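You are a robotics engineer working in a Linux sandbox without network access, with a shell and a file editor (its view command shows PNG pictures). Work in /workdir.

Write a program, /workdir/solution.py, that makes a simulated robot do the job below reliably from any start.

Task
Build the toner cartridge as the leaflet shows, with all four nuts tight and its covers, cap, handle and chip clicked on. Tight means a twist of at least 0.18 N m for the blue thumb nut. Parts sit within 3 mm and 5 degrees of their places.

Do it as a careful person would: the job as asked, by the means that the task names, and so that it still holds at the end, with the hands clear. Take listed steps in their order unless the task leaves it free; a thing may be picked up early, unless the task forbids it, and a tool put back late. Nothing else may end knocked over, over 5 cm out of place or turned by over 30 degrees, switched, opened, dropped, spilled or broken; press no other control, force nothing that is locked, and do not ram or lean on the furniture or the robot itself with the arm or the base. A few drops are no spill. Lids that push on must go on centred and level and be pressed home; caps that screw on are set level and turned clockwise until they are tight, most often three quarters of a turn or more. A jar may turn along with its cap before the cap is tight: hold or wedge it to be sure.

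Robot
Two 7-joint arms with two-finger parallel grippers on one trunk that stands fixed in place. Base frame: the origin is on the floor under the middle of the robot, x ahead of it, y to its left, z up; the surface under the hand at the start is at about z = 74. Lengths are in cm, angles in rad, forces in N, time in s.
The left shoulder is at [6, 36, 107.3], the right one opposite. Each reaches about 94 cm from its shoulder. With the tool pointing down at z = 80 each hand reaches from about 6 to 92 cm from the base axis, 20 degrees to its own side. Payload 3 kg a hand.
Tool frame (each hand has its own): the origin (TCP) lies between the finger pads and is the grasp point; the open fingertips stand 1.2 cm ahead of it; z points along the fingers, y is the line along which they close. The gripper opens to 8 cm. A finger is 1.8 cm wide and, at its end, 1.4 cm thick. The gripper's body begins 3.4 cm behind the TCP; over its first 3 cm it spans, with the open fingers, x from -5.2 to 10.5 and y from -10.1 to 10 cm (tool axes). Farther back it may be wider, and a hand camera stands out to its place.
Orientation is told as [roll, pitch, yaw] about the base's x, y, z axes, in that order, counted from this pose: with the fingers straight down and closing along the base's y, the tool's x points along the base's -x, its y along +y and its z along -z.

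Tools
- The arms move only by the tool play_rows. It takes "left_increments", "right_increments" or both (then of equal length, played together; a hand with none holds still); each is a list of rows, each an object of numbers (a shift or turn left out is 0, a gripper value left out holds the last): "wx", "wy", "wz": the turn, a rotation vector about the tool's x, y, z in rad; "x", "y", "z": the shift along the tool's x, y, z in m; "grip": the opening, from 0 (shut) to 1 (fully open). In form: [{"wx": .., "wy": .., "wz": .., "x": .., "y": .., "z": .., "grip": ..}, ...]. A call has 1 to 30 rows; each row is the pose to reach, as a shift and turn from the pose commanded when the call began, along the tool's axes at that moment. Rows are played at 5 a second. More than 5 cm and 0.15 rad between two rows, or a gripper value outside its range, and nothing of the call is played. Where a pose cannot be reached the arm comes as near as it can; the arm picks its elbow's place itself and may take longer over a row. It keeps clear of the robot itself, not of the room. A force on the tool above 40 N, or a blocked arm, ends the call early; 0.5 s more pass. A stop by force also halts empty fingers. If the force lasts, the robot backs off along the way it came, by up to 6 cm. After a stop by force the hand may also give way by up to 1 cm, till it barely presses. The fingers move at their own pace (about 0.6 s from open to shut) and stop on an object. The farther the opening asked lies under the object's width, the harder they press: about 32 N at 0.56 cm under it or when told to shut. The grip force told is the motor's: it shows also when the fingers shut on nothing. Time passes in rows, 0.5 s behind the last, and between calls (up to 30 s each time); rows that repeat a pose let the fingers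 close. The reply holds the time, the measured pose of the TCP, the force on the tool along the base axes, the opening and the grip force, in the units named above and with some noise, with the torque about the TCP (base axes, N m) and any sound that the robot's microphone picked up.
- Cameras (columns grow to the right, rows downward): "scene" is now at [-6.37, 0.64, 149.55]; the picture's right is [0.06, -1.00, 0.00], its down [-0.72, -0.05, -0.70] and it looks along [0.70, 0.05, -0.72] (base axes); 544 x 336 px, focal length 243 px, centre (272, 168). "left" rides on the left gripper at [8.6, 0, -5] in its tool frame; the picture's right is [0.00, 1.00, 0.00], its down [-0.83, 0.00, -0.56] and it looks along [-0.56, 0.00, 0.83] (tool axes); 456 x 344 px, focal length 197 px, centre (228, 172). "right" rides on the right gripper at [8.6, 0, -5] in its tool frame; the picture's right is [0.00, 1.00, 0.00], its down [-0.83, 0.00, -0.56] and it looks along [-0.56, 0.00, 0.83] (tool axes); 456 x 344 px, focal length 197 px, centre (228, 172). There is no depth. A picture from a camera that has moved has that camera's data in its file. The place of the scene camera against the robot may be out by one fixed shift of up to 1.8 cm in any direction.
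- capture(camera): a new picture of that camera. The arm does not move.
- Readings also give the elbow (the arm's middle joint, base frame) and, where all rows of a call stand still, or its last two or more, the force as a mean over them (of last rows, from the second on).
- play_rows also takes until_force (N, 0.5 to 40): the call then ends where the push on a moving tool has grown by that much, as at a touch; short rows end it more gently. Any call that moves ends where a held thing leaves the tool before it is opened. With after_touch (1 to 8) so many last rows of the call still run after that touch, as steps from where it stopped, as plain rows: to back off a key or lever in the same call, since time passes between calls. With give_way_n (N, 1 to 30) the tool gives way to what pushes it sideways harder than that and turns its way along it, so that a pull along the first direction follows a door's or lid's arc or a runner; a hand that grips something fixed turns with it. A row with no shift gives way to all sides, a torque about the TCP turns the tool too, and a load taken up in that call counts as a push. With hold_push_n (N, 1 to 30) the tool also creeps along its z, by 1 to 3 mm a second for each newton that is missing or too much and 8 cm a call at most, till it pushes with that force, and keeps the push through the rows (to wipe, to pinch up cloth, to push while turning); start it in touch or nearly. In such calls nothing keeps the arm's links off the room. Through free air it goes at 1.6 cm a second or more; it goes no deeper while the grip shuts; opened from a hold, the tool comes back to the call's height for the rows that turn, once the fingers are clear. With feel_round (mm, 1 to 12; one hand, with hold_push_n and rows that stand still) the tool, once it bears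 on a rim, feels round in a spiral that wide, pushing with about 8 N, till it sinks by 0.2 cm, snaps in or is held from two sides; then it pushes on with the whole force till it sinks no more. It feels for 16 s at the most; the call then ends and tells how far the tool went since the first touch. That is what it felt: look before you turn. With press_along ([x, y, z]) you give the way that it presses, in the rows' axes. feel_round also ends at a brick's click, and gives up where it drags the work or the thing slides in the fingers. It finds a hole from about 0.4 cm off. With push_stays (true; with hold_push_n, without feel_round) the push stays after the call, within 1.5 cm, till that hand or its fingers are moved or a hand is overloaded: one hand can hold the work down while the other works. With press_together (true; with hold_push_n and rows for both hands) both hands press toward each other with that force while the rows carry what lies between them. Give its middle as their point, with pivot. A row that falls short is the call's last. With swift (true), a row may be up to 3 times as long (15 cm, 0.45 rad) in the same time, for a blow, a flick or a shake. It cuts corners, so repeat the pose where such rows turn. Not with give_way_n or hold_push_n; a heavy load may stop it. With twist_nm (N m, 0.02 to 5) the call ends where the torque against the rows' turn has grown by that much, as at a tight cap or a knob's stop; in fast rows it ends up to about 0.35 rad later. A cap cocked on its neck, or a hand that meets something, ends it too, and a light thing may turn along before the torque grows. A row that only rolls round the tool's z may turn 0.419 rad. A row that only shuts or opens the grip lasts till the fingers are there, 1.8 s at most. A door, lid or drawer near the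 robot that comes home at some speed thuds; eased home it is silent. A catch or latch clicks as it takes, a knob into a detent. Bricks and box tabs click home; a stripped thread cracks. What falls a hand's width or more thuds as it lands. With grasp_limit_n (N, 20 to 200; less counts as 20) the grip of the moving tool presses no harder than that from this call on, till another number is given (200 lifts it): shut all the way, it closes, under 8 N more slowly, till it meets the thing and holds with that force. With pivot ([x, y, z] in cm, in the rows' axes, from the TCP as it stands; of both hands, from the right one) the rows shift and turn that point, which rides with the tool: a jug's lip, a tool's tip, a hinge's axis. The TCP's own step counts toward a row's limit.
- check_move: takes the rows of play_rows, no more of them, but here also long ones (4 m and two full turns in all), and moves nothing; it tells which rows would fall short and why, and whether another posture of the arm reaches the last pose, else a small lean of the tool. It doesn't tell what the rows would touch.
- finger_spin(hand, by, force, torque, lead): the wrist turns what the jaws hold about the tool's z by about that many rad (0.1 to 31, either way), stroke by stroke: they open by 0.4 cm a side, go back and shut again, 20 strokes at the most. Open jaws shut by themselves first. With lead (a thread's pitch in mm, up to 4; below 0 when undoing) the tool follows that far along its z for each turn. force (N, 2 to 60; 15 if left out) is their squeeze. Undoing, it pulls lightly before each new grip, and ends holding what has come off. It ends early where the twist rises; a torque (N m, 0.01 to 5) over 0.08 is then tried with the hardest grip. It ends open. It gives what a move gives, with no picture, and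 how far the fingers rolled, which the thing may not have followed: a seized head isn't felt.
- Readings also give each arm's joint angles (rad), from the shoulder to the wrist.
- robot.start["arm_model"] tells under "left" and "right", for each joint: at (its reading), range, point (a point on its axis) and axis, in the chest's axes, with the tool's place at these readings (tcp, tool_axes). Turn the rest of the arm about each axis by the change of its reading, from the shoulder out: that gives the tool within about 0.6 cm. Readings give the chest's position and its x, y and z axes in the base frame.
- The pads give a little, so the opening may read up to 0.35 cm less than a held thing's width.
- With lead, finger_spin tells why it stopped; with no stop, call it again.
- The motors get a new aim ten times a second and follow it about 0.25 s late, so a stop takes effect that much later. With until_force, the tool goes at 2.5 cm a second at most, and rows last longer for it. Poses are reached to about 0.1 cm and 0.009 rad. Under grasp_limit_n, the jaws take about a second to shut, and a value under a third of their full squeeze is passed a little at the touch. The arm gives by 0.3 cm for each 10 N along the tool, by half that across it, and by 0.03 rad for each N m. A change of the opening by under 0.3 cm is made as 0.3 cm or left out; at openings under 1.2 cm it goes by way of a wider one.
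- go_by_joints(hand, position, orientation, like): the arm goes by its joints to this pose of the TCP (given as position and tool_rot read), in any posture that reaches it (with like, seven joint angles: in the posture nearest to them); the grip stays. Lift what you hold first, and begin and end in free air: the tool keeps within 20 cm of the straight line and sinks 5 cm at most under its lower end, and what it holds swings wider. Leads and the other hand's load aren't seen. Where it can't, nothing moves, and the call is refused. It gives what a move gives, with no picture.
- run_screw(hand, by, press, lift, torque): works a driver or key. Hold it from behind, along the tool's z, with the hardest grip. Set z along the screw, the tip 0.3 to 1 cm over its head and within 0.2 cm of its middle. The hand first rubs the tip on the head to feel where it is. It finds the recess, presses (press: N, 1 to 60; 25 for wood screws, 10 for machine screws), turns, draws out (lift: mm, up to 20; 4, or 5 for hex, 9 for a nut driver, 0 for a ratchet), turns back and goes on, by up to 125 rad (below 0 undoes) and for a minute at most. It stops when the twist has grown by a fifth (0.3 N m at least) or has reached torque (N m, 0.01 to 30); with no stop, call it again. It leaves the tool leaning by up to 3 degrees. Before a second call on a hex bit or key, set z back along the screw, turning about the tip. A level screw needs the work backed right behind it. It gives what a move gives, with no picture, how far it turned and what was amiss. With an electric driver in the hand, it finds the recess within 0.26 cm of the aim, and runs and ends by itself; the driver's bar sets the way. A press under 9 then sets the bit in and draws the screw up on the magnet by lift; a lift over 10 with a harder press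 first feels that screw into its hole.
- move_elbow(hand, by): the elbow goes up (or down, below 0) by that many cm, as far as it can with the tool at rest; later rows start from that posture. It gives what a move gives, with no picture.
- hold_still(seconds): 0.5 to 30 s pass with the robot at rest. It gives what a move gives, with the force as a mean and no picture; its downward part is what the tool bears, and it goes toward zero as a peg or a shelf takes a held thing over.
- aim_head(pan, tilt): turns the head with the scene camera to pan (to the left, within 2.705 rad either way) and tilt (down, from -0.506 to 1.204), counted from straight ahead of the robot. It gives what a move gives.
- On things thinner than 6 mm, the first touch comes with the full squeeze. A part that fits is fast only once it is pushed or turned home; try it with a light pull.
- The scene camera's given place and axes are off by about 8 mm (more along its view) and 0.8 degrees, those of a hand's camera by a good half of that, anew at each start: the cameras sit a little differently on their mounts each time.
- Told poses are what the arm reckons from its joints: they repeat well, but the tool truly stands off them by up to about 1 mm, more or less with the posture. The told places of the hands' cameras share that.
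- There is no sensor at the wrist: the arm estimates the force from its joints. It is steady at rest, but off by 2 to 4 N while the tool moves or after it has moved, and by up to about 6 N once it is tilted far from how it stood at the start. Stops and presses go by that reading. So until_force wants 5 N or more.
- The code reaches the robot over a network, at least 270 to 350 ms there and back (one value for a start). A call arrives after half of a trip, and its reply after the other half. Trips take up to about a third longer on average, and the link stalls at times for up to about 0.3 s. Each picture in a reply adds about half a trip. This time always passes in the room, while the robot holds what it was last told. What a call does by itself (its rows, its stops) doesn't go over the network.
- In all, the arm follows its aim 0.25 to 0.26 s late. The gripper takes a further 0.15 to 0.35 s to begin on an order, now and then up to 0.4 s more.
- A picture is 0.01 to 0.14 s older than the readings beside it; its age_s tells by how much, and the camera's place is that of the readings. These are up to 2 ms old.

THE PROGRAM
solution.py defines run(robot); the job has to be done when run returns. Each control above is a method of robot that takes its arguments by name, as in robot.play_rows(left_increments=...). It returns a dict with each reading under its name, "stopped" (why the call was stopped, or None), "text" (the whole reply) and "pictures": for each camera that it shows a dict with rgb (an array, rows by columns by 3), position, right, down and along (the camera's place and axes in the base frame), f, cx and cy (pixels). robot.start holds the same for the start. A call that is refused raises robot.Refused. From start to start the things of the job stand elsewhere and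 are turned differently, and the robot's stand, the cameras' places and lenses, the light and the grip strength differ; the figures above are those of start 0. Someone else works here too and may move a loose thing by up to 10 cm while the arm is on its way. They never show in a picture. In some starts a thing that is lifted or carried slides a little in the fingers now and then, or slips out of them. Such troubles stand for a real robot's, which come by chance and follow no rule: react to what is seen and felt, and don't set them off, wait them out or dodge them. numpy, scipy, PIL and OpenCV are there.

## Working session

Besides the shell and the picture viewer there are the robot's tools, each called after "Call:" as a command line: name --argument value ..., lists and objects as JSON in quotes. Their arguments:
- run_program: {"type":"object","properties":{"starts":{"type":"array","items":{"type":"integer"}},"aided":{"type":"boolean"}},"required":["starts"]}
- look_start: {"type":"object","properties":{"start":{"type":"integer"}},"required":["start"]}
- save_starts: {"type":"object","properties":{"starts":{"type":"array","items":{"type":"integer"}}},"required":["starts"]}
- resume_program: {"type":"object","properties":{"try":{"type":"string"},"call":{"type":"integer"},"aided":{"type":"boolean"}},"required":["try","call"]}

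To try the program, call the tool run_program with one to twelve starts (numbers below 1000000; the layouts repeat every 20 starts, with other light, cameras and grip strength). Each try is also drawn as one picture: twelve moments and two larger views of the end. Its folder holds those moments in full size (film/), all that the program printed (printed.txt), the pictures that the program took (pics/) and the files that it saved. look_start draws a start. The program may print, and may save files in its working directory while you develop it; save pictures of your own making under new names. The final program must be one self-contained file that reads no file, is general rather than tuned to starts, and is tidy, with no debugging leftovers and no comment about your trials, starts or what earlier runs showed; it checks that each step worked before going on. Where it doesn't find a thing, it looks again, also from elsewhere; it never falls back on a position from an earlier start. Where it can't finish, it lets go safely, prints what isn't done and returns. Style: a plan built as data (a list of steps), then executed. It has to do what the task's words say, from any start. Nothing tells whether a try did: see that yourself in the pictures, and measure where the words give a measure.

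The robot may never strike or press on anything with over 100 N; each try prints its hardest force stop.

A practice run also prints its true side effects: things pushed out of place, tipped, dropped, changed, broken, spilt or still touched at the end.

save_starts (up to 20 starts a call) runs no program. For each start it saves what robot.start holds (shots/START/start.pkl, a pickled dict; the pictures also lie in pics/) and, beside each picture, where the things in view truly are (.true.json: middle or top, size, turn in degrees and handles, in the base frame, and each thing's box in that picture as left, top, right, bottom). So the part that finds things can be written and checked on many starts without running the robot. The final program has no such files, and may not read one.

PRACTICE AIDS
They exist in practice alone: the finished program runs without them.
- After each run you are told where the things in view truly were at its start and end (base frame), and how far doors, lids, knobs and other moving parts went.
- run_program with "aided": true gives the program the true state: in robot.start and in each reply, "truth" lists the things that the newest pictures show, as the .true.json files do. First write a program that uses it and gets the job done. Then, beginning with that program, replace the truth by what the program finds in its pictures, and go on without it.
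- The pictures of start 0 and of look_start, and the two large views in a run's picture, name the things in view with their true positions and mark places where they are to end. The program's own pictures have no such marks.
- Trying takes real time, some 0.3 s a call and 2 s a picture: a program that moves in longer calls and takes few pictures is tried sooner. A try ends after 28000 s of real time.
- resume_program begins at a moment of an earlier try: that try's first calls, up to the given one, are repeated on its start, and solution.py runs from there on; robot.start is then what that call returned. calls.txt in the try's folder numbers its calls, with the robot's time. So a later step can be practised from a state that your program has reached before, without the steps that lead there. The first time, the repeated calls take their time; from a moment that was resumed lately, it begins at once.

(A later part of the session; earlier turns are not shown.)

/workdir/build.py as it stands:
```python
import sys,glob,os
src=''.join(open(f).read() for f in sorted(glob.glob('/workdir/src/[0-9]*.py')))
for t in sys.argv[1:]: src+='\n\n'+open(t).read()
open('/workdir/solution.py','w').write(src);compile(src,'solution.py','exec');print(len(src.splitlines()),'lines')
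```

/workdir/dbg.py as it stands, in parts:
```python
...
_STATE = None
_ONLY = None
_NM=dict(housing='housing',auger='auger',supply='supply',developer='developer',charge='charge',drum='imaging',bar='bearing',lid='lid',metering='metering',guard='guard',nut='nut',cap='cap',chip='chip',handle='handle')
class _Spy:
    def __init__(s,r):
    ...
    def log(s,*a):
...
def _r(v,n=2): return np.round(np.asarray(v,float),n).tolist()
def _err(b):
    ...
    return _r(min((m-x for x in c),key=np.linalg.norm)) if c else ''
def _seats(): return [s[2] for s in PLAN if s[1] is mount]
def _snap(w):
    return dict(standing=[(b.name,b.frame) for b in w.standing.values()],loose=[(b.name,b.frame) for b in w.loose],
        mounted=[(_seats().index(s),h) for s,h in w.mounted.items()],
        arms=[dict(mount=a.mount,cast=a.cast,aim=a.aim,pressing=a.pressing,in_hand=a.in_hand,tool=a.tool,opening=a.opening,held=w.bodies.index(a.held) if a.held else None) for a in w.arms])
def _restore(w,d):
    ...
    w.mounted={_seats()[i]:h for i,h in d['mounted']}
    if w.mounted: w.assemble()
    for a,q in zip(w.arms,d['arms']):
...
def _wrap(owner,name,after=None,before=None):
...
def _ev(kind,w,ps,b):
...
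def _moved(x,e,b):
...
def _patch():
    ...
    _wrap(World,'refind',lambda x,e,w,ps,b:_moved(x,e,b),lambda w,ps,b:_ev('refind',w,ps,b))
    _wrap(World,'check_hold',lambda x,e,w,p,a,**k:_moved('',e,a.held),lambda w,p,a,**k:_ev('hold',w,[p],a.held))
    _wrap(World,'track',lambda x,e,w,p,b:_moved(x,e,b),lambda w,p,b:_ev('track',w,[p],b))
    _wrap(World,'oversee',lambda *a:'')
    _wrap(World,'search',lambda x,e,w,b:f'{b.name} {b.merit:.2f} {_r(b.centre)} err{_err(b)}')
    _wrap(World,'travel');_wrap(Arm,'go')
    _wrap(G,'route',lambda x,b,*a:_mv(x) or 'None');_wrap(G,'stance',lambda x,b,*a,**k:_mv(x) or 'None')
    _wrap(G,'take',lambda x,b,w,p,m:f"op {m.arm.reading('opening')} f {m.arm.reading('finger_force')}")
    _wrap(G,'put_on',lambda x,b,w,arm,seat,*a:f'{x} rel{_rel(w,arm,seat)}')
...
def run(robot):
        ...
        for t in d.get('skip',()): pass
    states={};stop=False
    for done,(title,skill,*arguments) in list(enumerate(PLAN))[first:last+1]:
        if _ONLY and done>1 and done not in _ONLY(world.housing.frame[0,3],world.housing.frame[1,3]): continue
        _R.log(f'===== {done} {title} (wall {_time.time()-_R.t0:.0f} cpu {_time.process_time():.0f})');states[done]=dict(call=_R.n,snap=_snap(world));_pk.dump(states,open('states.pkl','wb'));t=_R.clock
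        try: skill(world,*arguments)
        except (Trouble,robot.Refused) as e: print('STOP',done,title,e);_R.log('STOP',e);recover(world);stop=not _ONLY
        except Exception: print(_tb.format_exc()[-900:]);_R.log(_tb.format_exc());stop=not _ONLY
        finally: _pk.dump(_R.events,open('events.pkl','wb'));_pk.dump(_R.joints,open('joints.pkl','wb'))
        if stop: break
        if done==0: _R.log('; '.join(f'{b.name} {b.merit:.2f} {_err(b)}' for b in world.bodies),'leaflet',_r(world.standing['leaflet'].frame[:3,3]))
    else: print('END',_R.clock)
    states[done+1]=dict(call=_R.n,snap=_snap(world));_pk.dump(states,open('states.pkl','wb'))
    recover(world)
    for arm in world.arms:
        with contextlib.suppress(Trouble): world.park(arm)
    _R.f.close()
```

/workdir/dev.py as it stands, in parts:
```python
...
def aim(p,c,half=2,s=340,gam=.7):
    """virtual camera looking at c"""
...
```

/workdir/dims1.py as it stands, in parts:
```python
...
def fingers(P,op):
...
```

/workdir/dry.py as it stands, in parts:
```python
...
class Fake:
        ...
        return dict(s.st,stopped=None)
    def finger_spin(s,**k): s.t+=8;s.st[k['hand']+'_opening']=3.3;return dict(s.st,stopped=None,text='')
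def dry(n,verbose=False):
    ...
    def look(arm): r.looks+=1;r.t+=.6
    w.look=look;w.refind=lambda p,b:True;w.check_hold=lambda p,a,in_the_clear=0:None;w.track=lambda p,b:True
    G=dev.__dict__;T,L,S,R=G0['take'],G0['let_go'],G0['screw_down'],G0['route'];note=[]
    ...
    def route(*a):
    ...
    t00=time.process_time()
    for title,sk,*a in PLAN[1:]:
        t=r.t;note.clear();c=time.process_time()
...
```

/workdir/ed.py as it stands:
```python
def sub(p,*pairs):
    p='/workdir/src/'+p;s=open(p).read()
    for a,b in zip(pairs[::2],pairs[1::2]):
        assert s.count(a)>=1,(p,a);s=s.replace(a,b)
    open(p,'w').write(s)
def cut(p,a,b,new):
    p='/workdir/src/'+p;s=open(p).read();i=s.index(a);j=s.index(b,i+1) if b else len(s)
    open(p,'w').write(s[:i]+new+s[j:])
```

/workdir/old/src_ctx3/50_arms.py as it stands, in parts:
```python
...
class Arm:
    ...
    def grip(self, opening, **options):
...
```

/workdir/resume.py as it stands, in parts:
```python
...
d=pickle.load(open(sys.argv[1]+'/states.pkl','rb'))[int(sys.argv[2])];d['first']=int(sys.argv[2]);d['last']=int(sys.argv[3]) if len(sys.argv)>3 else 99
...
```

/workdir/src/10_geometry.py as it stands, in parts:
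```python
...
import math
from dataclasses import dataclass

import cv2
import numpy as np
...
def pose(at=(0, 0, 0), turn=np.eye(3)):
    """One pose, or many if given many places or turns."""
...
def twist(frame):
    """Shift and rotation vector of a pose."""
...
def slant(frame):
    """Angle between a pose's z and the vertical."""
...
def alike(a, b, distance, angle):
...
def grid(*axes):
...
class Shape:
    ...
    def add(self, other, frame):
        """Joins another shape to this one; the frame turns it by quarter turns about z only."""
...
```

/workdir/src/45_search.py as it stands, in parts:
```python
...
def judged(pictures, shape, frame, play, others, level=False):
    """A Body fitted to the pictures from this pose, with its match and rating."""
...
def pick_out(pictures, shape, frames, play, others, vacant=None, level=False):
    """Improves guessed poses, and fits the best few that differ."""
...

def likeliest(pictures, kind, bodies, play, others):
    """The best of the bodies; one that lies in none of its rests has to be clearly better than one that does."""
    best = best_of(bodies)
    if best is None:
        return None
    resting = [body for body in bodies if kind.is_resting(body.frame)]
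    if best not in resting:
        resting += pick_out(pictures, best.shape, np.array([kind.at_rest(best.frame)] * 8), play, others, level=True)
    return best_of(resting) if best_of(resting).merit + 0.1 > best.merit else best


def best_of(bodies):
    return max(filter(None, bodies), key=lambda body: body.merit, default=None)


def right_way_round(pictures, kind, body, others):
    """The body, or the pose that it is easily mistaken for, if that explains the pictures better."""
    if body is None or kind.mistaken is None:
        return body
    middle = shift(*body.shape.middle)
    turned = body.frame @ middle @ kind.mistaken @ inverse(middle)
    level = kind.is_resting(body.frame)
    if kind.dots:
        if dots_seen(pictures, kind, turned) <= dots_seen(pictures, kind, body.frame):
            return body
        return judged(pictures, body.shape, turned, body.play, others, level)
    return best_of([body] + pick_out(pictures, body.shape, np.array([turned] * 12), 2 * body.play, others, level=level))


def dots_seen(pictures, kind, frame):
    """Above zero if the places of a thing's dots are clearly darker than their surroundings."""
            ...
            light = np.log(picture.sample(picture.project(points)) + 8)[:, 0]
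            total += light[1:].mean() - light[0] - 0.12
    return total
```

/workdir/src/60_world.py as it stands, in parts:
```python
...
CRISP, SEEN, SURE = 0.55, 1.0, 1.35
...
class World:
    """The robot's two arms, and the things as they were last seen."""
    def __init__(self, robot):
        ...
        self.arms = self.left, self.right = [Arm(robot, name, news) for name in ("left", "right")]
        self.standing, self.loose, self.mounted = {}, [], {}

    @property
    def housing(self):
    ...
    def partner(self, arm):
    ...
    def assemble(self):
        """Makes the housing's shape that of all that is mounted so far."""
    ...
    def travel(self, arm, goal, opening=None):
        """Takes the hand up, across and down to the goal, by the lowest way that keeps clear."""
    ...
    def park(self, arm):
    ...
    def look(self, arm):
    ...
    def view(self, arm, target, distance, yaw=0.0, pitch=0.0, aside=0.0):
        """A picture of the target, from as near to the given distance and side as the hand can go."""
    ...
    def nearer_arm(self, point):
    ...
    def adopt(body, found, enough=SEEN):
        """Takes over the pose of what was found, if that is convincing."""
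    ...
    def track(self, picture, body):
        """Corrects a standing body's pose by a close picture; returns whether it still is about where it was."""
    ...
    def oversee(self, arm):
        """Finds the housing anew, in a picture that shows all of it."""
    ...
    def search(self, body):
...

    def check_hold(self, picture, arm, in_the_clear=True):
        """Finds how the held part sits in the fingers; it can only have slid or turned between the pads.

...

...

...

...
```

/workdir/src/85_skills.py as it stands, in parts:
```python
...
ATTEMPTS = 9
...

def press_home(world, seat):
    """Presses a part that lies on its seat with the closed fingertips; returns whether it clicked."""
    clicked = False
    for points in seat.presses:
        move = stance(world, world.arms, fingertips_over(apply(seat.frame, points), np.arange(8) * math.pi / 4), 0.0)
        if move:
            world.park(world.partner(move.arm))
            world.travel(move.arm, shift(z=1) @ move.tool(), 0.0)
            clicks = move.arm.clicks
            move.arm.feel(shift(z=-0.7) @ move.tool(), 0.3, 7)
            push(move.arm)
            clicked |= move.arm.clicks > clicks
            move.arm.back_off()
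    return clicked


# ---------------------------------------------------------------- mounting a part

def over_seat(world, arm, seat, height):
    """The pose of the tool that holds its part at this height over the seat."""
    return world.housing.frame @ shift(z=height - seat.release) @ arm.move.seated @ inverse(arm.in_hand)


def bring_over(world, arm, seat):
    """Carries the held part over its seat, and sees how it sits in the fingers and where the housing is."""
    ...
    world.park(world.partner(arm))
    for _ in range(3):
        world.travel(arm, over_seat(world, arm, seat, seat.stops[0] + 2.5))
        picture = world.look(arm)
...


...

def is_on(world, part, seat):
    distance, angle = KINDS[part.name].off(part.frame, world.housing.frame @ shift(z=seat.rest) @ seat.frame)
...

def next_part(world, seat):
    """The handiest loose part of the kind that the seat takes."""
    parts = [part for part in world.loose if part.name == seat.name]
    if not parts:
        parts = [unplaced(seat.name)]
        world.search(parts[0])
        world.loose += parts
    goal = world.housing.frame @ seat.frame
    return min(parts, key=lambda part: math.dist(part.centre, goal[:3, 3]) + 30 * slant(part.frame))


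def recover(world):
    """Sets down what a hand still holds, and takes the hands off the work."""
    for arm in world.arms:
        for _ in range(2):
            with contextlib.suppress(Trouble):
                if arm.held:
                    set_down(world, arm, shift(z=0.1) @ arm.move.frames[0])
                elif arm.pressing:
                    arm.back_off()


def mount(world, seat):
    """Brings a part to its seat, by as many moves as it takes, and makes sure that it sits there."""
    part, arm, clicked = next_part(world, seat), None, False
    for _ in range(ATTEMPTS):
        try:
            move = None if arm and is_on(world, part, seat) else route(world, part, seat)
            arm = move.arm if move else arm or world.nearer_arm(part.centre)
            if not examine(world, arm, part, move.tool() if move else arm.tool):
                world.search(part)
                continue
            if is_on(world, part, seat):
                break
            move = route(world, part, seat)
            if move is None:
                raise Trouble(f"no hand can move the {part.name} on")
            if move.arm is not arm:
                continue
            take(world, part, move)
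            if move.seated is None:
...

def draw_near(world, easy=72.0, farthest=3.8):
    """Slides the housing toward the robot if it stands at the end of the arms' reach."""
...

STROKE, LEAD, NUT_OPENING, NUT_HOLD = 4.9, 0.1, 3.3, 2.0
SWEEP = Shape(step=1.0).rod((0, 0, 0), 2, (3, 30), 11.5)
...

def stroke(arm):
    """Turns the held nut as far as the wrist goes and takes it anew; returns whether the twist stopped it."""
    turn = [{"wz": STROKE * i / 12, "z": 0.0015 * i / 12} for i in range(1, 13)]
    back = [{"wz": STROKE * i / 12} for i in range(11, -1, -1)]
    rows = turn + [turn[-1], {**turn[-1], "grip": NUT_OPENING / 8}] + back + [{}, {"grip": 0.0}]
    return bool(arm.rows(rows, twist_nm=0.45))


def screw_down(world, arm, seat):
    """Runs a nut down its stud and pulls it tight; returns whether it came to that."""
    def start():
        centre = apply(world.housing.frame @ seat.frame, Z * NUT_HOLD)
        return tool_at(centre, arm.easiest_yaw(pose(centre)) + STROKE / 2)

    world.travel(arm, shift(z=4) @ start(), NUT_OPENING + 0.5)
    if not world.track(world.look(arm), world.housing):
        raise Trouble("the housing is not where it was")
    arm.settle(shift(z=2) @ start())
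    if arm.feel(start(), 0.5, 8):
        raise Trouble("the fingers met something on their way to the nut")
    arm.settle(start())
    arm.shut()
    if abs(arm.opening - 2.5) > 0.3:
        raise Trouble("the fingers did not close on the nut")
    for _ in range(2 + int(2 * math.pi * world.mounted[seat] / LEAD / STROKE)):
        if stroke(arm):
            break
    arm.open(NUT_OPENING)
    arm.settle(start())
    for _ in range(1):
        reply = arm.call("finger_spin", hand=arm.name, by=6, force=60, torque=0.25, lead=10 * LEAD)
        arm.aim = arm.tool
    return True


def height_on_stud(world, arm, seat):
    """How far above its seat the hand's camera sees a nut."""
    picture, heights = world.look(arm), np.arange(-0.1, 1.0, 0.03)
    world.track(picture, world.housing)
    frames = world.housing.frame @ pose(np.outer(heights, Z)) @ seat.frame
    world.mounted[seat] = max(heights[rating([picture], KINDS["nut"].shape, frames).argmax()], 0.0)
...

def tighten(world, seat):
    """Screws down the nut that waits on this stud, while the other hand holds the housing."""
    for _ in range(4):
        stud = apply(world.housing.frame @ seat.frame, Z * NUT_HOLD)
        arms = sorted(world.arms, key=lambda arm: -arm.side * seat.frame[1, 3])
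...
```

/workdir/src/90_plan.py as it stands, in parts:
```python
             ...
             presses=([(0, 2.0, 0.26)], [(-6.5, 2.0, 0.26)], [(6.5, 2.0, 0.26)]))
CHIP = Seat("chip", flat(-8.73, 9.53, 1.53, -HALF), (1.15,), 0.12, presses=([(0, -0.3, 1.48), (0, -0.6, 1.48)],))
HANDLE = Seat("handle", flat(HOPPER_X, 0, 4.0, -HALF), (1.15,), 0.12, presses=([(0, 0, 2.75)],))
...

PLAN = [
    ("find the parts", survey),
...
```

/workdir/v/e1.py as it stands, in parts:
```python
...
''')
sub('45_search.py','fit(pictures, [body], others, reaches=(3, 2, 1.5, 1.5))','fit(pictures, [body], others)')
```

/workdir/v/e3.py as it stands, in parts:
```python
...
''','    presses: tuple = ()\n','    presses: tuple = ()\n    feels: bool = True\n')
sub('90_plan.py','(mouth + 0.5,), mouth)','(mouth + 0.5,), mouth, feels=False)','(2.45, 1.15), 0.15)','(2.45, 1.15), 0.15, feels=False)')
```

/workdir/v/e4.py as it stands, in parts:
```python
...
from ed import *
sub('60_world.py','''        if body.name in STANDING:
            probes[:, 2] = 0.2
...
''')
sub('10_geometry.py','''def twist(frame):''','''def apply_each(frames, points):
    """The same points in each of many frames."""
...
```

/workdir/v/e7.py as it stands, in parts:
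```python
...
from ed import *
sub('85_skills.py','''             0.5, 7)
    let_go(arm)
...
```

View /workdir/v/e.png

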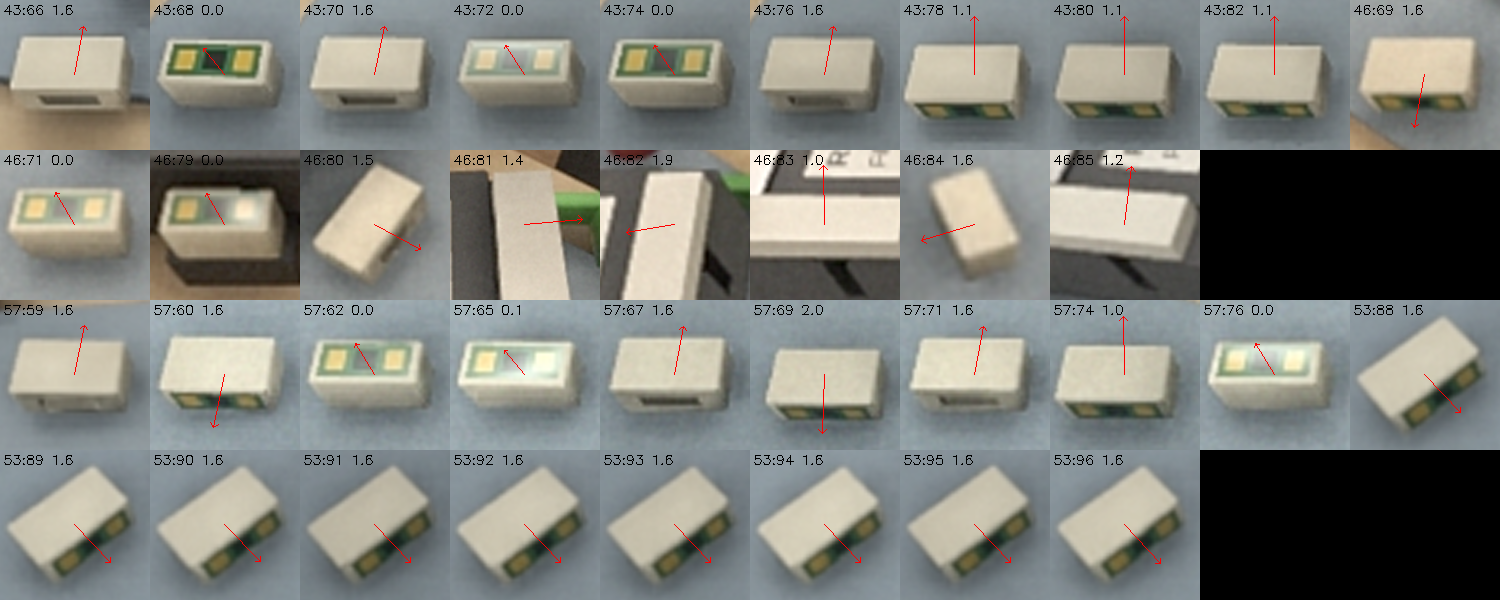

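```bash
cd /workdir && export OMP_NUM_THREADS=1 OPENBLAS_NUM_THREADS=1 && python3 - <<'EOF'
from ed import *
cut('45_search.py','def likeliest','def best_of','''def likeliest(pictures, kind, bodies, play, others):
    """The best of the bodies. One that lies in none of its rests has to be clearly better than one
    that does, and much better if there is nothing near it to lean on."""
    best = best_of(bodies)
    if best is None:
        return None
    resting = [body for body in bodies if kind.is_resting(body.frame)]
    if best not in resting:
        resting += pick_out(pictures, best.shape, np.array([kind.at_rest(best.frame)] * 8), play, others, level=True)
    props = np.concatenate([np.zeros((0, 3))] + [apply(frame, shape.lines[:, :3]) for shape, frame in others])
    props = props[props[:, 2] > best.shape.lowest(best.frame) + 0.2]
    leans = best.shape.distance(apply(inverse(best.frame), props)).min(initial=9) < 0.7
    return best_of(resting) if best_of(resting).merit + (0.1 if leans else 0.6) > best.merit else best


''')
cut('45_search.py','def right_way_round','def dots_seen','''def right_way_round(pictures, kind, body, others):
    """The body, or the pose that it is easily mistaken for, if that explains the pictures better."""
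    if body is None or kind.mistaken is None:
        return body
    middle = shift(*body.shape.middle)
    turned = body.frame @ middle @ kind.mistaken @ inverse(middle)
    if kind.dots and dots_seen(pictures, kind, turned) <= dots_seen(pictures, kind, body.frame):
        return body
    level = kind.is_resting(body.frame)
    found = pick_out(pictures, body.shape, np.array([turned] * 12), 2 * body.play, others, level=level)
    return best_of(found + [judged(pictures, body.shape, turned, body.play, others, level) if kind.dots else body])


''')
sub('45_search.py','light[0] - 0.12','light[0] - 0.2')
EOF
sed -i 's/if e\[.kind.\]==.refind. and e\[.name.\]==.chip.:/if e["kind"]=="refind" and e["name"]=="chip" and not(run=="21_53" and e["i"]>89) and not(run=="21_46" and e["i"] in(81,82,83,85)):/' v/c1.py
(python3 v/c1.py 21_43 21_46 > v/o1.txt &  python3 v/c1.py 21_57 21_53 > v/o2.txt; wait); cat v/o1.txt v/o2.txt; python3 m.py v/e.png 1 1 v/c_21_43.png v/c_21_57.png
```

```text
21_43 66 True 0.81/1.03 slant 1.57 dots 0.00 vs -0.21 [49.07 13.33 75.01]
21_43 68 True 0.73/0.75 slant 0.00 dots 1.26 vs 0.00 [51.47 19.24 75.29]
21_43 70 True 0.80/1.11 slant 1.57 dots 0.00 vs -0.57 [ 54.69 -15.08  75.11]
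21_43 72 True 0.79/0.82 slant 0.00 dots 1.31 vs 0.00 [ 53.94 -15.18  75.24]
21_43 74 True 0.84/0.87 slant 0.00 dots 1.40 vs 0.00 [ 53.67 -15.36  75.3 ]
21_43 76 True 0.82/1.12 slant 1.57 dots 0.00 vs -0.34 [ 54.74 -15.05  75.03]
21_43 78 True 0.77/1.00 slant 1.57 dots 2.10 vs 0.00 [ 53.56 -15.22  75.09]
21_43 80 True 0.78/0.99 slant 1.57 dots 2.09 vs 0.00 [ 53.5  -15.2   75.11]
21_43 82 True 0.78/1.00 slant 1.57 dots 1.99 vs 0.00 [ 53.48 -15.27  75.11]
21_46 69 True 0.71/1.00 slant 1.57 dots 2.04 vs 0.00 [50.56 11.51 75.14]
21_46 71 True 0.74/0.74 slant 0.00 dots 1.62 vs 0.00 [52.27 14.33 75.28]
21_46 79 True 0.76/0.89 slant 0.00 dots 1.17 vs 0.00 [63.71 13.85 76.27]
21_46 80 True 0.69/1.07 slant 1.57 dots 0.00 vs -0.04 [56.11 -3.33 75.12]
21_46 84 True 0.74/0.79 slant 1.57 dots 0.86 vs 0.00 [54.95 -4.25 75.19]
21_57 59 True 0.63/1.01 slant 1.57 dots 0.00 vs -0.38 [56.71 15.05 75.13]
21_57 60 True 0.77/0.96 slant 1.57 dots 1.89 vs 0.00 [56.66 15.02 75.16]
21_57 62 True 0.81/0.82 slant 0.00 dots 1.76 vs 0.00 [54.88 11.79 75.24]
21_57 65 True 0.78/0.75 slant 0.00 dots 1.50 vs 0.00 [54.45 12.13 75.22]
21_57 67 True 0.84/1.10 slant 1.57 dots 0.00 vs -0.41 [55.29 12.41 75.07]
21_57 69 True 0.75/0.87 slant 1.57 dots 1.74 vs 0.00 [53.7  11.89 75.11]
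21_57 71 True 0.79/1.05 slant 1.57 dots 0.00 vs -0.44 [55.36 12.26 75.14]
21_57 74 True 0.77/0.87 slant 1.57 dots 1.72 vs 0.00 [56.69  0.09 75.15]
21_57 76 True 0.72/0.67 slant 0.00 dots 0.27 vs 0.00 [54.75 12.08 75.3 ]
21_53 88 True 0.83/1.06 slant 1.57 dots 1.20 vs 0.00 [55.57 10.81 75.09]
21_53 89 True 0.79/1.06 slant 1.57 dots 1.15 vs 0.00 [55.47 10.85 75.26]
```

```bash
cd /workdir && export OMP_NUM_THREADS=1 OPENBLAS_NUM_THREADS=1 && grep -h -o "stopped in row[^']*" runs/021*/log.txt | sed -E 's/[0-9.]+/N/g' | cut -c1-170 | sort | uniq -c | sort -rn | head -8; python3 - <<'EOF'
from ed import *
cut('60_world.py','    def check_hold',None,'''    def holds(self, pictures, arm, slides):
        """The held part fitted about where it was, and at its best if it may have slid between the pads."""
        part, kind, closing = arm.held, KINDS[arm.held.name], np.abs(arm.in_hand[1, :3]) > 0.7
        others, pads = self.others(part), np.c_[grid([-0.6, 0, 0.6], [0], [-0.3, 0.3, 0.9]), np.ones(9)]

        def gripped(frames):
            points = (inverse(frames) @ arm.tool @ pads.T).transpose(0, 2, 1)[..., :3]
            gaps = part.shape.distance(points.reshape(-1, 3)).reshape(len(frames), -1).min(1)
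            return gaps < part.shape.distance(apply(inverse(arm.in_hand), pads[:, :3])).min().clip(0) + 0.3

        def play(slide, turn):
            return kind.play(np.where(closing, 0.02, slide), np.where(closing, turn, 0.004))

        best = kept = judged(pictures, part.shape, part.frame, play(0.06, 0.015), others)
        for slide in slides:
            if best.merit < SURE or slide < 1:
                frames = np.array([part.frame] * 16)
                best = best_of([best] + pick_out(pictures, part.shape, frames, play(slide, slide / 3), others, gripped))
        return kept, best

    def check_hold(self, picture, arm, slides=(0.4, 1.2), suspect=False):
        """Finds how the held part sits in the fingers. A slide is believed only if the other hand sees it too."""
        part, other, pictures = arm.held, self.partner(arm), [picture]
        kept, best = self.holds(pictures, arm, slides)
        distance, angle = KINDS[part.name].off(best.frame, kept.frame)
        slid = best.merit > kept.merit + 0.1 and distance + angle * part.shape.radius > 0.3
        if suspect or slid or (slides and kept.merit < 0.85):
            with contextlib.suppress(Trouble):
                pictures.append(self.view(other, part.centre, 30, -0.9 * other.side, -0.45))
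                kept, best = self.holds(pictures, arm, slides)
            self.park(other)
        if not self.adopt(part, best, max(SEEN, kept.merit + (0.3 if slid and len(pictures) < 2 else 0.1))):
            self.adopt(part, kept, SEEN + 0.15)
        arm.in_hand = inverse(arm.tool) @ part.frame
''')
sub('60_world.py','''        self.standing, self.loose, self.mounted = {}, [], {}
''','''        self.standing, self.loose, self.mounted, self.clicked = {}, [], {}, set()
''')
cut('85_skills.py','def bring_over','def is_on','''def bring_over(world, arm, seat, suspect):
    """Carries the held part over its seat, and sees how it sits in the fingers and where the housing is."""
    part, taken = arm.held, arm.in_hand
    world.park(world.partner(arm))
    for looks in range(3):
        world.travel(arm, over_seat(world, arm, seat, seat.stops[0] + 2.5))
        picture = world.look(arm)
        world.check_hold(picture, arm, suspect=suspect and not looks)
        if not alike(arm.in_hand, taken, 0.35, 0.08):
            goal = place_held(arm, seating(world, part, seat))
            if goal is None:
                raise Trouble(f"the {part.name} can't be mounted as it is held")
            arm.move.seated, taken = inverse(world.housing.frame) @ goal, arm.in_hand
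        elif world.track(picture, world.housing):
            return
        else:
            world.oversee(arm)
    world.travel(arm, over_seat(world, arm, seat, seat.stops[0] + 2.5))


def line_up(world, arm, seat, height):
    """Brings the held part to this height, right over its seat."""
    for _ in range(3):
        arm.settle(over_seat(world, arm, seat, height), 1.0)
        picture = world.look(arm)
        world.check_hold(picture, arm, slides=())
        world.track(picture, world.housing)
        if alike(arm.tool, over_seat(world, arm, seat, height), 0.15, 0.015):
            break
    arm.settle(over_seat(world, arm, seat, height), 1.0)


def put_on(world, arm, seat, again):
    """Lines the held part up over its seat and lowers it; returns whether it went all the way."""
    part, kind = arm.held, KINDS[seat.name]
    bring_over(world, arm, seat, again)
    for height, below in zip(seat.stops, seat.stops[1:] + (seat.release,)):
        line_up(world, arm, seat, height)
        goal, before = over_seat(world, arm, seat, below), arm.in_hand
        arm.feel(goal, 0.3, 7)
        for options in ({}, {"feel_round": 4}) if seat.feels else ():
            if arm.tool[2, 3] - goal[2, 3] > 0.2:
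                arm.press(8, **options)
        if not kind.small:
            world.check_hold(world.look(arm), arm)
        short = part.centre[2] - apply(goal @ before, part.shape.middle)[2]
        if short > 0.3 or kind.off(before, arm.in_hand)[1] > 0.04:
            arm.go([(shift(z=seat.stops[0] + 1 - below) @ arm.tool, 1.0)])
            world.oversee(arm)
            return False
    return True


''')
cut('85_skills.py','def next_part','def draw_near','''def next_part(world, seat):
    """The handiest loose part of the kind that the seat takes."""
    parts = [part for part in world.loose if part.name == seat.name]
    if not parts:
        parts = [unplaced(seat.name)]
        world.search(parts[0])
        world.loose += parts
    goal = world.housing.frame @ seat.frame
    parts.sort(key=lambda part: math.dist(part.centre, goal[:3, 3]) + 30 * slant(part.frame))
    return next((part for part in parts[:-1] if is_on(world, part, seat) or route(world, part, seat)), parts[-1])


def recover(world):
    """Sets down what a hand still holds, and takes the hands off the work."""
    for arm in world.arms:
        for _ in range(3):
            with contextlib.suppress(Trouble):
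                if arm.held:
                    set_down(world, arm, shift(z=0.1) @ arm.move.frames[0])
                elif arm.pressing:
                    arm.back_off()


def make_move(world, part, move, seat):
    """Takes a part to a berth or to its seat; there it is pressed home if it is one that clicks on."""
    arm = move.arm
    take(world, part, move)
    if move.seated is None:
        set_down(world, arm, move.frames[1])
        return
    clicks = arm.clicks
    if not any(put_on(world, arm, seat, again) for again in (False, True, True)):
        raise Trouble(f"the {part.name} would not go on")
    if seat.presses and (arm.clicks > clicks or push(arm)):
        world.clicked.add(seat)
    let_go(arm)
    part.frame = world.housing.frame @ shift(z=seat.rest) @ seat.frame


def bring(world, part, seat):
    """Brings a part to its seat, by as many moves as it takes, until it is seen to sit there."""
    arm = None
    for _ in range(ATTEMPTS):
        try:
            move = None if arm and is_on(world, part, seat) else route(world, part, seat)
            arm = move.arm if move else arm or world.nearer_arm(part.centre)
            seen = examine(world, arm, part, move.tool() if move else arm.tool)
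            if seat in world.clicked or (seen and is_on(world, part, seat)):
                return
            if not seen:
                world.search(part)
                continue
            move = route(world, part, seat)
            if move is None:
                break
            if move.arm is arm:
                make_move(world, part, move, seat)
        except Trouble as trouble:
            print(f"  {trouble}")
            recover(world)
    raise Trouble(f"the {part.name} could not be brought to its place")


def mount(world, seat):
    """Mounts a part; one that clicks on but has not done so in the hand is pressed with the fingertips."""
    if seat not in world.mounted:
        part = next_part(world, seat)
        bring(world, part, seat)
        world.loose.remove(part)
        world.mounted[seat] = seat.rest
        world.assemble()
    if seat.presses and seat not in world.clicked:
        press_home(world, seat)


''')
cut('85_skills.py','def press_home','# ---------------------------------------------------------------- mounting','''def press_home(world, seat):
    """Presses a part that lies on its seat with the closed fingertips, until it clicks."""
    for points in seat.presses:
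        tools = fingertips_over(apply(seat.frame, points), np.arange(8) * math.pi / 4)
        move = stance(world, world.arms, tools, 0.0)
        if move:
            arm, clicks = move.arm, move.arm.clicks
            world.park(world.partner(arm))
            world.oversee(arm)
            tool = world.housing.frame @ move.grip.frame
            world.travel(arm, shift(z=1) @ tool, 0.0)
            arm.feel(shift(z=-0.7) @ tool, 0.3, 7)
            push(arm)
            arm.back_off()
            if arm.clicks > clicks:
                world.clicked.add(seat)
                return
    raise Trouble(f"the {seat.name} did not click")


''')
cut('85_skills.py','def stroke','def tighten','''def stroke(arm):
    """Turns the held nut as far as the wrist goes and takes it anew; returns whether the twist stopped it.

    The fingers turn back above the nut, where they pass over the lid's neck.
    """
    turn = [{"wz": STROKE * i / 12, "z": 0.0015 * i / 12} for i in range(1, 13)]
    back = [{"wz": STROKE * i / 12, "z": -0.018} for i in range(12, -1, -1)]
    rows = turn + [turn[-1], {**turn[-1], "grip": NUT_OPENING / 8}] + back + [back[-1], {}, {"grip": 0.0}]
    stopped = arm.rows(rows, twist_nm=0.45)
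    if stopped and "torque" not in stopped:
        raise Trouble("the hand met something while it turned the nut")
    return bool(stopped)


def screw_down(world, arm, seat):
    """Runs a nut down its stud and pulls it tight; returns whether it came to the torque."""
    def start():
        centre = apply(world.housing.frame @ seat.frame, Z * NUT_HOLD)
        return tool_at(centre, arm.easiest_yaw(pose(centre)) + STROKE / 2)

    def take_nut():
        world.travel(arm, shift(z=4) @ start(), NUT_OPENING + 0.5)
        if not world.track(world.look(arm), world.housing):
            raise Trouble("the housing is not where it was")
        arm.settle(shift(z=2) @ start())
        if arm.feel(start(), 0.5, 8):
            raise Trouble("the fingers met something on their way to the nut")
        arm.settle(start())
        arm.shut()

    take_nut()
    for _ in range(2 + int(2 * math.pi * world.mounted[seat] / LEAD / STROKE)):
        if abs(arm.opening - 2.5) > 0.3:
            raise Trouble("the fingers did not close on the nut")
        if stroke(arm):
            arm.open(NUT_OPENING)
            take_nut()
            break
    for _ in range(5):
        stopped = arm.call("finger_spin", hand=arm.name, by=6, force=60, torque=TORQUE, lead=10 * LEAD)["stopped"]
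        arm.aim = arm.tool
        if stopped:
            return "torque asked for" in stopped
    return False


def height_on_stud(world, arm, seat):
    """How far above its seat the hand's camera sees a nut."""
    picture, heights = world.look(arm), np.arange(-0.1, 1.0, 0.03)
    if not world.track(picture, world.housing):
        raise Trouble("the housing is not where it was")
    frames = world.housing.frame @ pose(np.outer(heights, Z)) @ seat.frame
    world.mounted[seat] = max(heights[rating([picture], KINDS["nut"].shape, frames).argmax()], 0.0)
    world.assemble()
    return world.mounted[seat]


''')
sub('85_skills.py','STROKE, LEAD, NUT_OPENING, NUT_HOLD = 4.9, 0.1, 3.3, 2.0','STROKE, LEAD, NUT_OPENING, NUT_HOLD, TORQUE = 4.9, 0.1, 3.3, 2.0, 0.25',
'''    for _ in range(4):
        stud = apply''','''    for _ in range(3):
        stud = apply''')
sub('90_plan.py','(1.15,), 0.12, presses=([(0, -0.3','(1.15,), 0.3, presses=([(0, -0.3')
cut('90_plan.py','PLAN = [',None,'''
class Step(NamedTuple):
    """Steps of one stage are shown in one picture of the leaflet, and may be done in any order."""
    stage: int
    title: str
    skill: Callable
    arguments: tuple = ()


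PLAN = [
    Step(0, "find the parts", survey),
    Step(1, "set the housing within reach", draw_near),
    Step(2, "lay in the auger", mount, (roller_seat("auger"),)),
    Step(2, "lay in the supply roller", mount, (roller_seat("supply"),)),
    Step(3, "lay in the developer roller", mount, (roller_seat("developer"),)),
    Step(3, "lay in the charge roller", mount, (roller_seat("charge"),)),
    Step(4, "lay in the drum", mount, (roller_seat("drum"),)),
    Step(5, "put on the left bearing bar", mount, (bar_seat(13.3),)),
    Step(5, "put on the right bearing bar", mount, (bar_seat(-13.3),)),
    Step(6, "click on the hopper lid", mount, (LID,)),
    Step(7, "put on the metering bar", mount, (METERING,)),
    *[Step(8, f"put on nut {i}", mount, (seat,)) for i, seat in enumerate(NUTS, 1)],
    *[Step(9, f"tighten nut {i}", tighten, (seat,)) for i, seat in enumerate(NUTS, 1)],
    Step(10, "click on the drum guard", mount, (GUARD,)),
    Step(11, "click on the chip", mount, (CHIP,)),
    Step(11, "click on the handle", mount, (HANDLE,)),
    Step(11, "click on the cap", mount, (CAP,)),
]


def carry_out(world, plan, tries=3):
    """Does the steps stage by stage; one that fails waits for the rest of its stage. Gives those not done."""
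    todo, failures = list(plan), dict.fromkeys(plan, 0)
    while todo:
        step = min((step for step in todo if step.stage == todo[0].stage), key=failures.get)
        if failures[step] == tries:
            break
        try:
            step.skill(world, *step.arguments)
        except (Trouble, world.robot.Refused) as trouble:
            print(f"Could not {step.title}: {trouble}.")
            failures[step] += 1
            recover(world)
        else:
            print(f"Done: {step.title}.")
            todo.remove(step)
    return todo


def run(robot):
    world = World(robot)
    left_undone = carry_out(world, PLAN)
    recover(world)
    for arm in world.arms:
        with contextlib.suppress(Trouble):
            world.park(arm)
    if left_undone:
        print(f"Not done: {'; '.join(step.title for step in left_undone)}.")
''')
sub('10_geometry.py','from dataclasses import dataclass\n','from dataclasses import dataclass\nfrom typing import Callable, NamedTuple\n')
s=open('dbg.py').read()
s=s.replace("def _seats(): return [s[2] for s in PLAN if s[1] is mount]","def _seats(): return [s.arguments[0] for s in PLAN if s.skill.__name__=='mount']")
s=s.replace("        mounted=[(","        clicked=[_seats().index(s) for s in w.clicked],mounted=[(")
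s=s.replace("    if w.mounted: w.assemble()","    w.clicked={_seats()[i] for i in d.get('clicked',())}\n    if w.mounted: w.assemble()")
s=s.replace("""    _wrap(World,'check_hold',lambda x,e,w,p,a,**k:_moved('',e,a.held),lambda w,p,a,**k:_ev('hold',w,[p],a.held))
""","""    _wrap(World,'check_hold',lambda x,e,w,p,a,**k:_moved('',e,a.held),lambda w,p,a,**k:_ev('hold',w,[p],a.held))
    def hl(x,e,w,ps,a,sl):
        k,b=x;d=twist(inverse(k.frame)@b.frame);k.name=b.name=a.held.name
        if len(ps)>1: e=_ev('hold2',w,ps,a.held);e['after']=b.frame
        if len(ps)>1 or b.merit>k.merit+.08: return f"{'#%d'%e['i'] if e else ''} n{len(ps)} kept {k.merit:.2f}{_err(k)} best {b.merit:.2f}{_err(b)} d{_r(d[:3])}{_r(d[3:])}"
    _wrap(World,'holds',hl)
""")
i=s.index("    states={};stop=False");
s=s[:i]+'''    states={}
    class Over(Exception): pass
    def wrapped(i,step):
        def skill(w,*a):
            if _ONLY and i>1 and i not in _ONLY(w.housing.frame[0,3],w.housing.frame[1,3]): return
            if _R.clock>_LIMIT: raise Over
            _R.log(f'===== {i} {step.title} (wall {_time.time()-_R.t0:.0f} cpu {_time.process_time():.0f})');states.setdefault(i,dict(call=_R.n,snap=_snap(w)));_pk.dump(states,open('states.pkl','wb'))
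            try: step.skill(w,*a)
            except (Trouble,robot.Refused) as e: _R.log('STOP',e);raise
            finally: _pk.dump(_R.events,open('events.pkl','wb'));_pk.dump(_R.joints,open('joints.pkl','wb'))
            if i==0: _R.log('; '.join(f'{b.name} {b.merit:.2f} {_err(b)}' for b in w.bodies),'leaflet',_r(w.standing['leaflet'].frame[:3,3]))
        return step._replace(skill=skill)
    import builtins
    globals()['print']=lambda *a,**k: builtins.print(*a,**k) if k or not str(a[0]).startswith('Done') else None
    try: left=carry_out(world,[wrapped(i,s) for i,s in enumerate(PLAN)][first:last+1],2);print('END',_R.clock,[s.title for s in left[:2]])
    except Over: print('OVER TIME')
    except Exception: print(_tb.format_exc()[-900:]);_R.log(_tb.format_exc())
    states[99]=dict(call=_R.n,snap=_snap(world));_pk.dump(states,open('states.pkl','wb'))
    recover(world)
    for arm in world.arms:
        with contextlib.suppress(Trouble): world.park(arm)
    _R.f.close()
'''
s=s.replace("_ONLY = None\n","_ONLY = None\n_LIMIT = 1500\n")
open('dbg.py','w').write(s)
s=open('dry.py').read()
s=s.replace("w.check_hold=lambda p,a,in_the_clear=0:None","w.check_hold=lambda p,a,**k:None").replace("for title,sk,*a in PLAN[1:]:","for _,title,sk,a in PLAN[1:]:").replace("return dict(s.st,stopped=None,text='')","return dict(s.st,stopped='torque asked for',text='')")
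open('dry.py','w').write(s)
EOF
cat resume.py; (python3 dry.py 20 > v/o1.txt 2>&1 & python3 dry.py 31 > v/o2.txt 2>&1; wait); cat v/o1.txt; tail -12 v/o2.txt
```

```text
     20 stopped in row N (right hand): the force on the tool changed by as much as was asked; the commanded pose now lies on the row
     10 stopped in row N (right hand): it sank and bears again, or is held from two sides; the commanded pose is now the measured one
     10 stopped in row N (right hand)
      9 stopped in row N (right hand): it sank and bears again, or is held from two sides; the commanded pose is now the measured one  
      8 stopped in row N (left hand): the force on the tool changed by as much as was asked; the commanded pose now lies on the row
      4 stopped in row N (left hand): it sank and bears again, or is held from two sides; the commanded pose is now the measured one
      4 stopped in row N (left hand)
      3 stopped in row N (right hand): the torque grew by the amount asked; the commanded pose is now the measured one  
# python3 resume.py runs/NNN_startS first [last]  -> builds solution.py to go on from that step
import sys,pickle,base64,os
d=pickle.load(open(sys.argv[1]+'/states.pkl','rb'))[int(sys.argv[2])];d['first']=int(sys.argv[2]);d['last']=int(sys.argv[3]) if len(sys.argv)>3 else 99
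open('/workdir/v/dbg_r.py','w').write(open('/workdir/dbg.py').read().replace('_STATE = None','_STATE = '+repr(base64.b64encode(pickle.dumps(d)))))
os.system('python3 /workdir/build.py /workdir/v/dbg_r.py');print('call',d['call'])
20 set the housing within reach: 0s cpu 0.1 []
20 lay in the auger: 29s cpu 0.3 ['l> c1.68 w2.1 lean0.00/0.00']
20 lay in the supply roller: 28s cpu 0.3 ['l> c1.58 w1.6 lean0.00/0.10']
20 lay in the developer roller: 28s cpu 0.2 ['l> c1.17 w2.0 lean0.00/0.00']
20 lay in the charge roller: 28s cpu 0.3 ['l> c1.60 w1.3 lean0.00/0.10']
20 lay in the drum: 28s cpu 0.3 ['l> c1.37 w2.4 lean0.00/0.00']
20 put on the left bearing bar: 34s cpu 0.2 ['r> c3.85 w1.4 lean0.30/0.30']
20 put on the right bearing bar: 30s cpu 0.2 ['r> c1.01 w1.4 lean0.10/0.10']
20 click on the hopper lid: 28s cpu 0.3 ['r> c1.24 w6.4 lean0.00/0.00']
20 put on the metering bar: 32s cpu 0.3 ['r> c2.86 w1.4 lean0.00/0.00']
20 put on nut 1: 24s cpu 0.5 ['r> c0.55 w2.6 lean0.00/0.00']
20 put on nut 2: 23s cpu 0.4 ['r> c0.50 w2.6 lean0.00/0.00']
20 put on nut 3: 28s cpu 0.5 ['l> c0.47 w2.6 lean0.00/0.00']
20 put on nut 4: 23s cpu 0.3 ['l> c0.46 w2.6 lean0.00/0.00']
20 tighten nut 1: 94s cpu 0.1 ['r held']
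20 tighten nut 2: 79s cpu 0.0 ['r held']
20 tighten nut 3: 95s cpu 0.1 ['l held']
20 tighten nut 4: 79s cpu 0.0 ['l held']
20 click on the drum guard: 33s cpu 0.3 ['r> c2.21 w5.94 lean0.30/0.30']
20 click on the chip: 68s cpu 2.5 ['l~ c3.26 w2.58 lean0.13/0.92', 'l~ c3.86 w2.58 lean0.26/0.91', 'l> c1.25 w2.58 lean0.00/0.00']
20 click on the handle: 47s cpu 0.9 ['l~ c2.98 w7.16 lean0.79/0.53', 'l> c0.69 w7.16 lean0.00/0.00']
20 click on the cap: 23s cpu 0.4 ['l> c0.94 w2.58 lean0.00/0.00']
20 total 880 calls 314 looks 131 cpu 9 route 4
31 put on nut 2: 23s cpu 0.4 ['r> c0.52 w2.6 lean0.00/0.00']
31 put on nut 3: 28s cpu 0.5 ['l> c0.47 w2.6 lean0.00/0.00']
31 put on nut 4: 23s cpu 0.4 ['l> c0.46 w2.6 lean0.00/0.00']
31 tighten nut 1: 94s cpu 0.1 ['r held']
31 tighten nut 2: 79s cpu 0.0 ['r held']
31 tighten nut 3: 95s cpu 0.1 ['l held']
31 tighten nut 4: 79s cpu 0.0 ['l held']
31 click on the drum guard: 33s cpu 0.3 ['l> c1.88 w0.5 lean0.00/0.00']
31 click on the chip: 30s cpu 0.5 ['l> c1.41 w2.58 lean0.00/0.00']
31 click on the handle: 44s cpu 1.4 ['l~ c3.06 w7.16 lean0.39/0.92', 'l> c0.59 w7.16 lean0.00/0.00']
31 click on the cap: 27s cpu 0.5 ['l> c1.51 w2.58 lean0.33/0.00']
31 total 893 calls 315 looks 130 cpu 10 route 5
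```

```bash
cd /workdir && export OMP_NUM_THREADS=1 OPENBLAS_NUM_THREADS=1 && python3 - <<'EOF'
from ed import *
cut('85_skills.py','    def take_nut():','    for _ in range(5):','''    world.travel(arm, shift(z=4) @ start(), NUT_OPENING + 0.5)
    if not world.track(world.look(arm), world.housing):
        raise Trouble("the housing is not where it was")
    arm.settle(shift(z=2) @ start())
    if arm.feel(start(), 0.5, 8):
        raise Trouble("the fingers met something on their way to the nut")
    arm.settle(start())
    arm.shut()
    for _ in range(2 + int(2 * math.pi * world.mounted[seat] / LEAD / STROKE)):
        if abs(arm.opening - 2.5) > 0.3:
            raise Trouble("the fingers did not close on the nut")
        if stroke(arm):
            break
    arm.open(NUT_OPENING)
    arm.settle(pose(start()[:3, 3], arm.aim[:3, :3]))
''')
sub('85_skills.py','3.3, 2.0, 0.25','3.3, 2.1, 0.25')
EOF
cat > v/x_sus.py <<'EOF'
def _extra(world):
    G=globals();f=G['bring_over']
    def g(w,arm,seat,suspect):
        force=7.2<w.housing.frame[1,3]<8.6 and (seat.name!='nut' or seat is NUTS[0] or seat is NUTS[3]) and seat.name not in('supply','developer')
        return f(w,arm,seat,suspect or force)
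    G['bring_over']=g
EOF
python3 dry.py 25 | tail -3; python3 build.py dbg.py v/x_sus.py
```

```text
25 click on the handle: 24s cpu 0.2 ['l> c0.59 w7.16 lean0.00/0.00']
25 click on the cap: 23s cpu 0.4 ['l> c0.94 w2.58 lean0.00/0.00']
25 total 865 calls 309 looks 124 cpu 15 route 11
2234 lines
```

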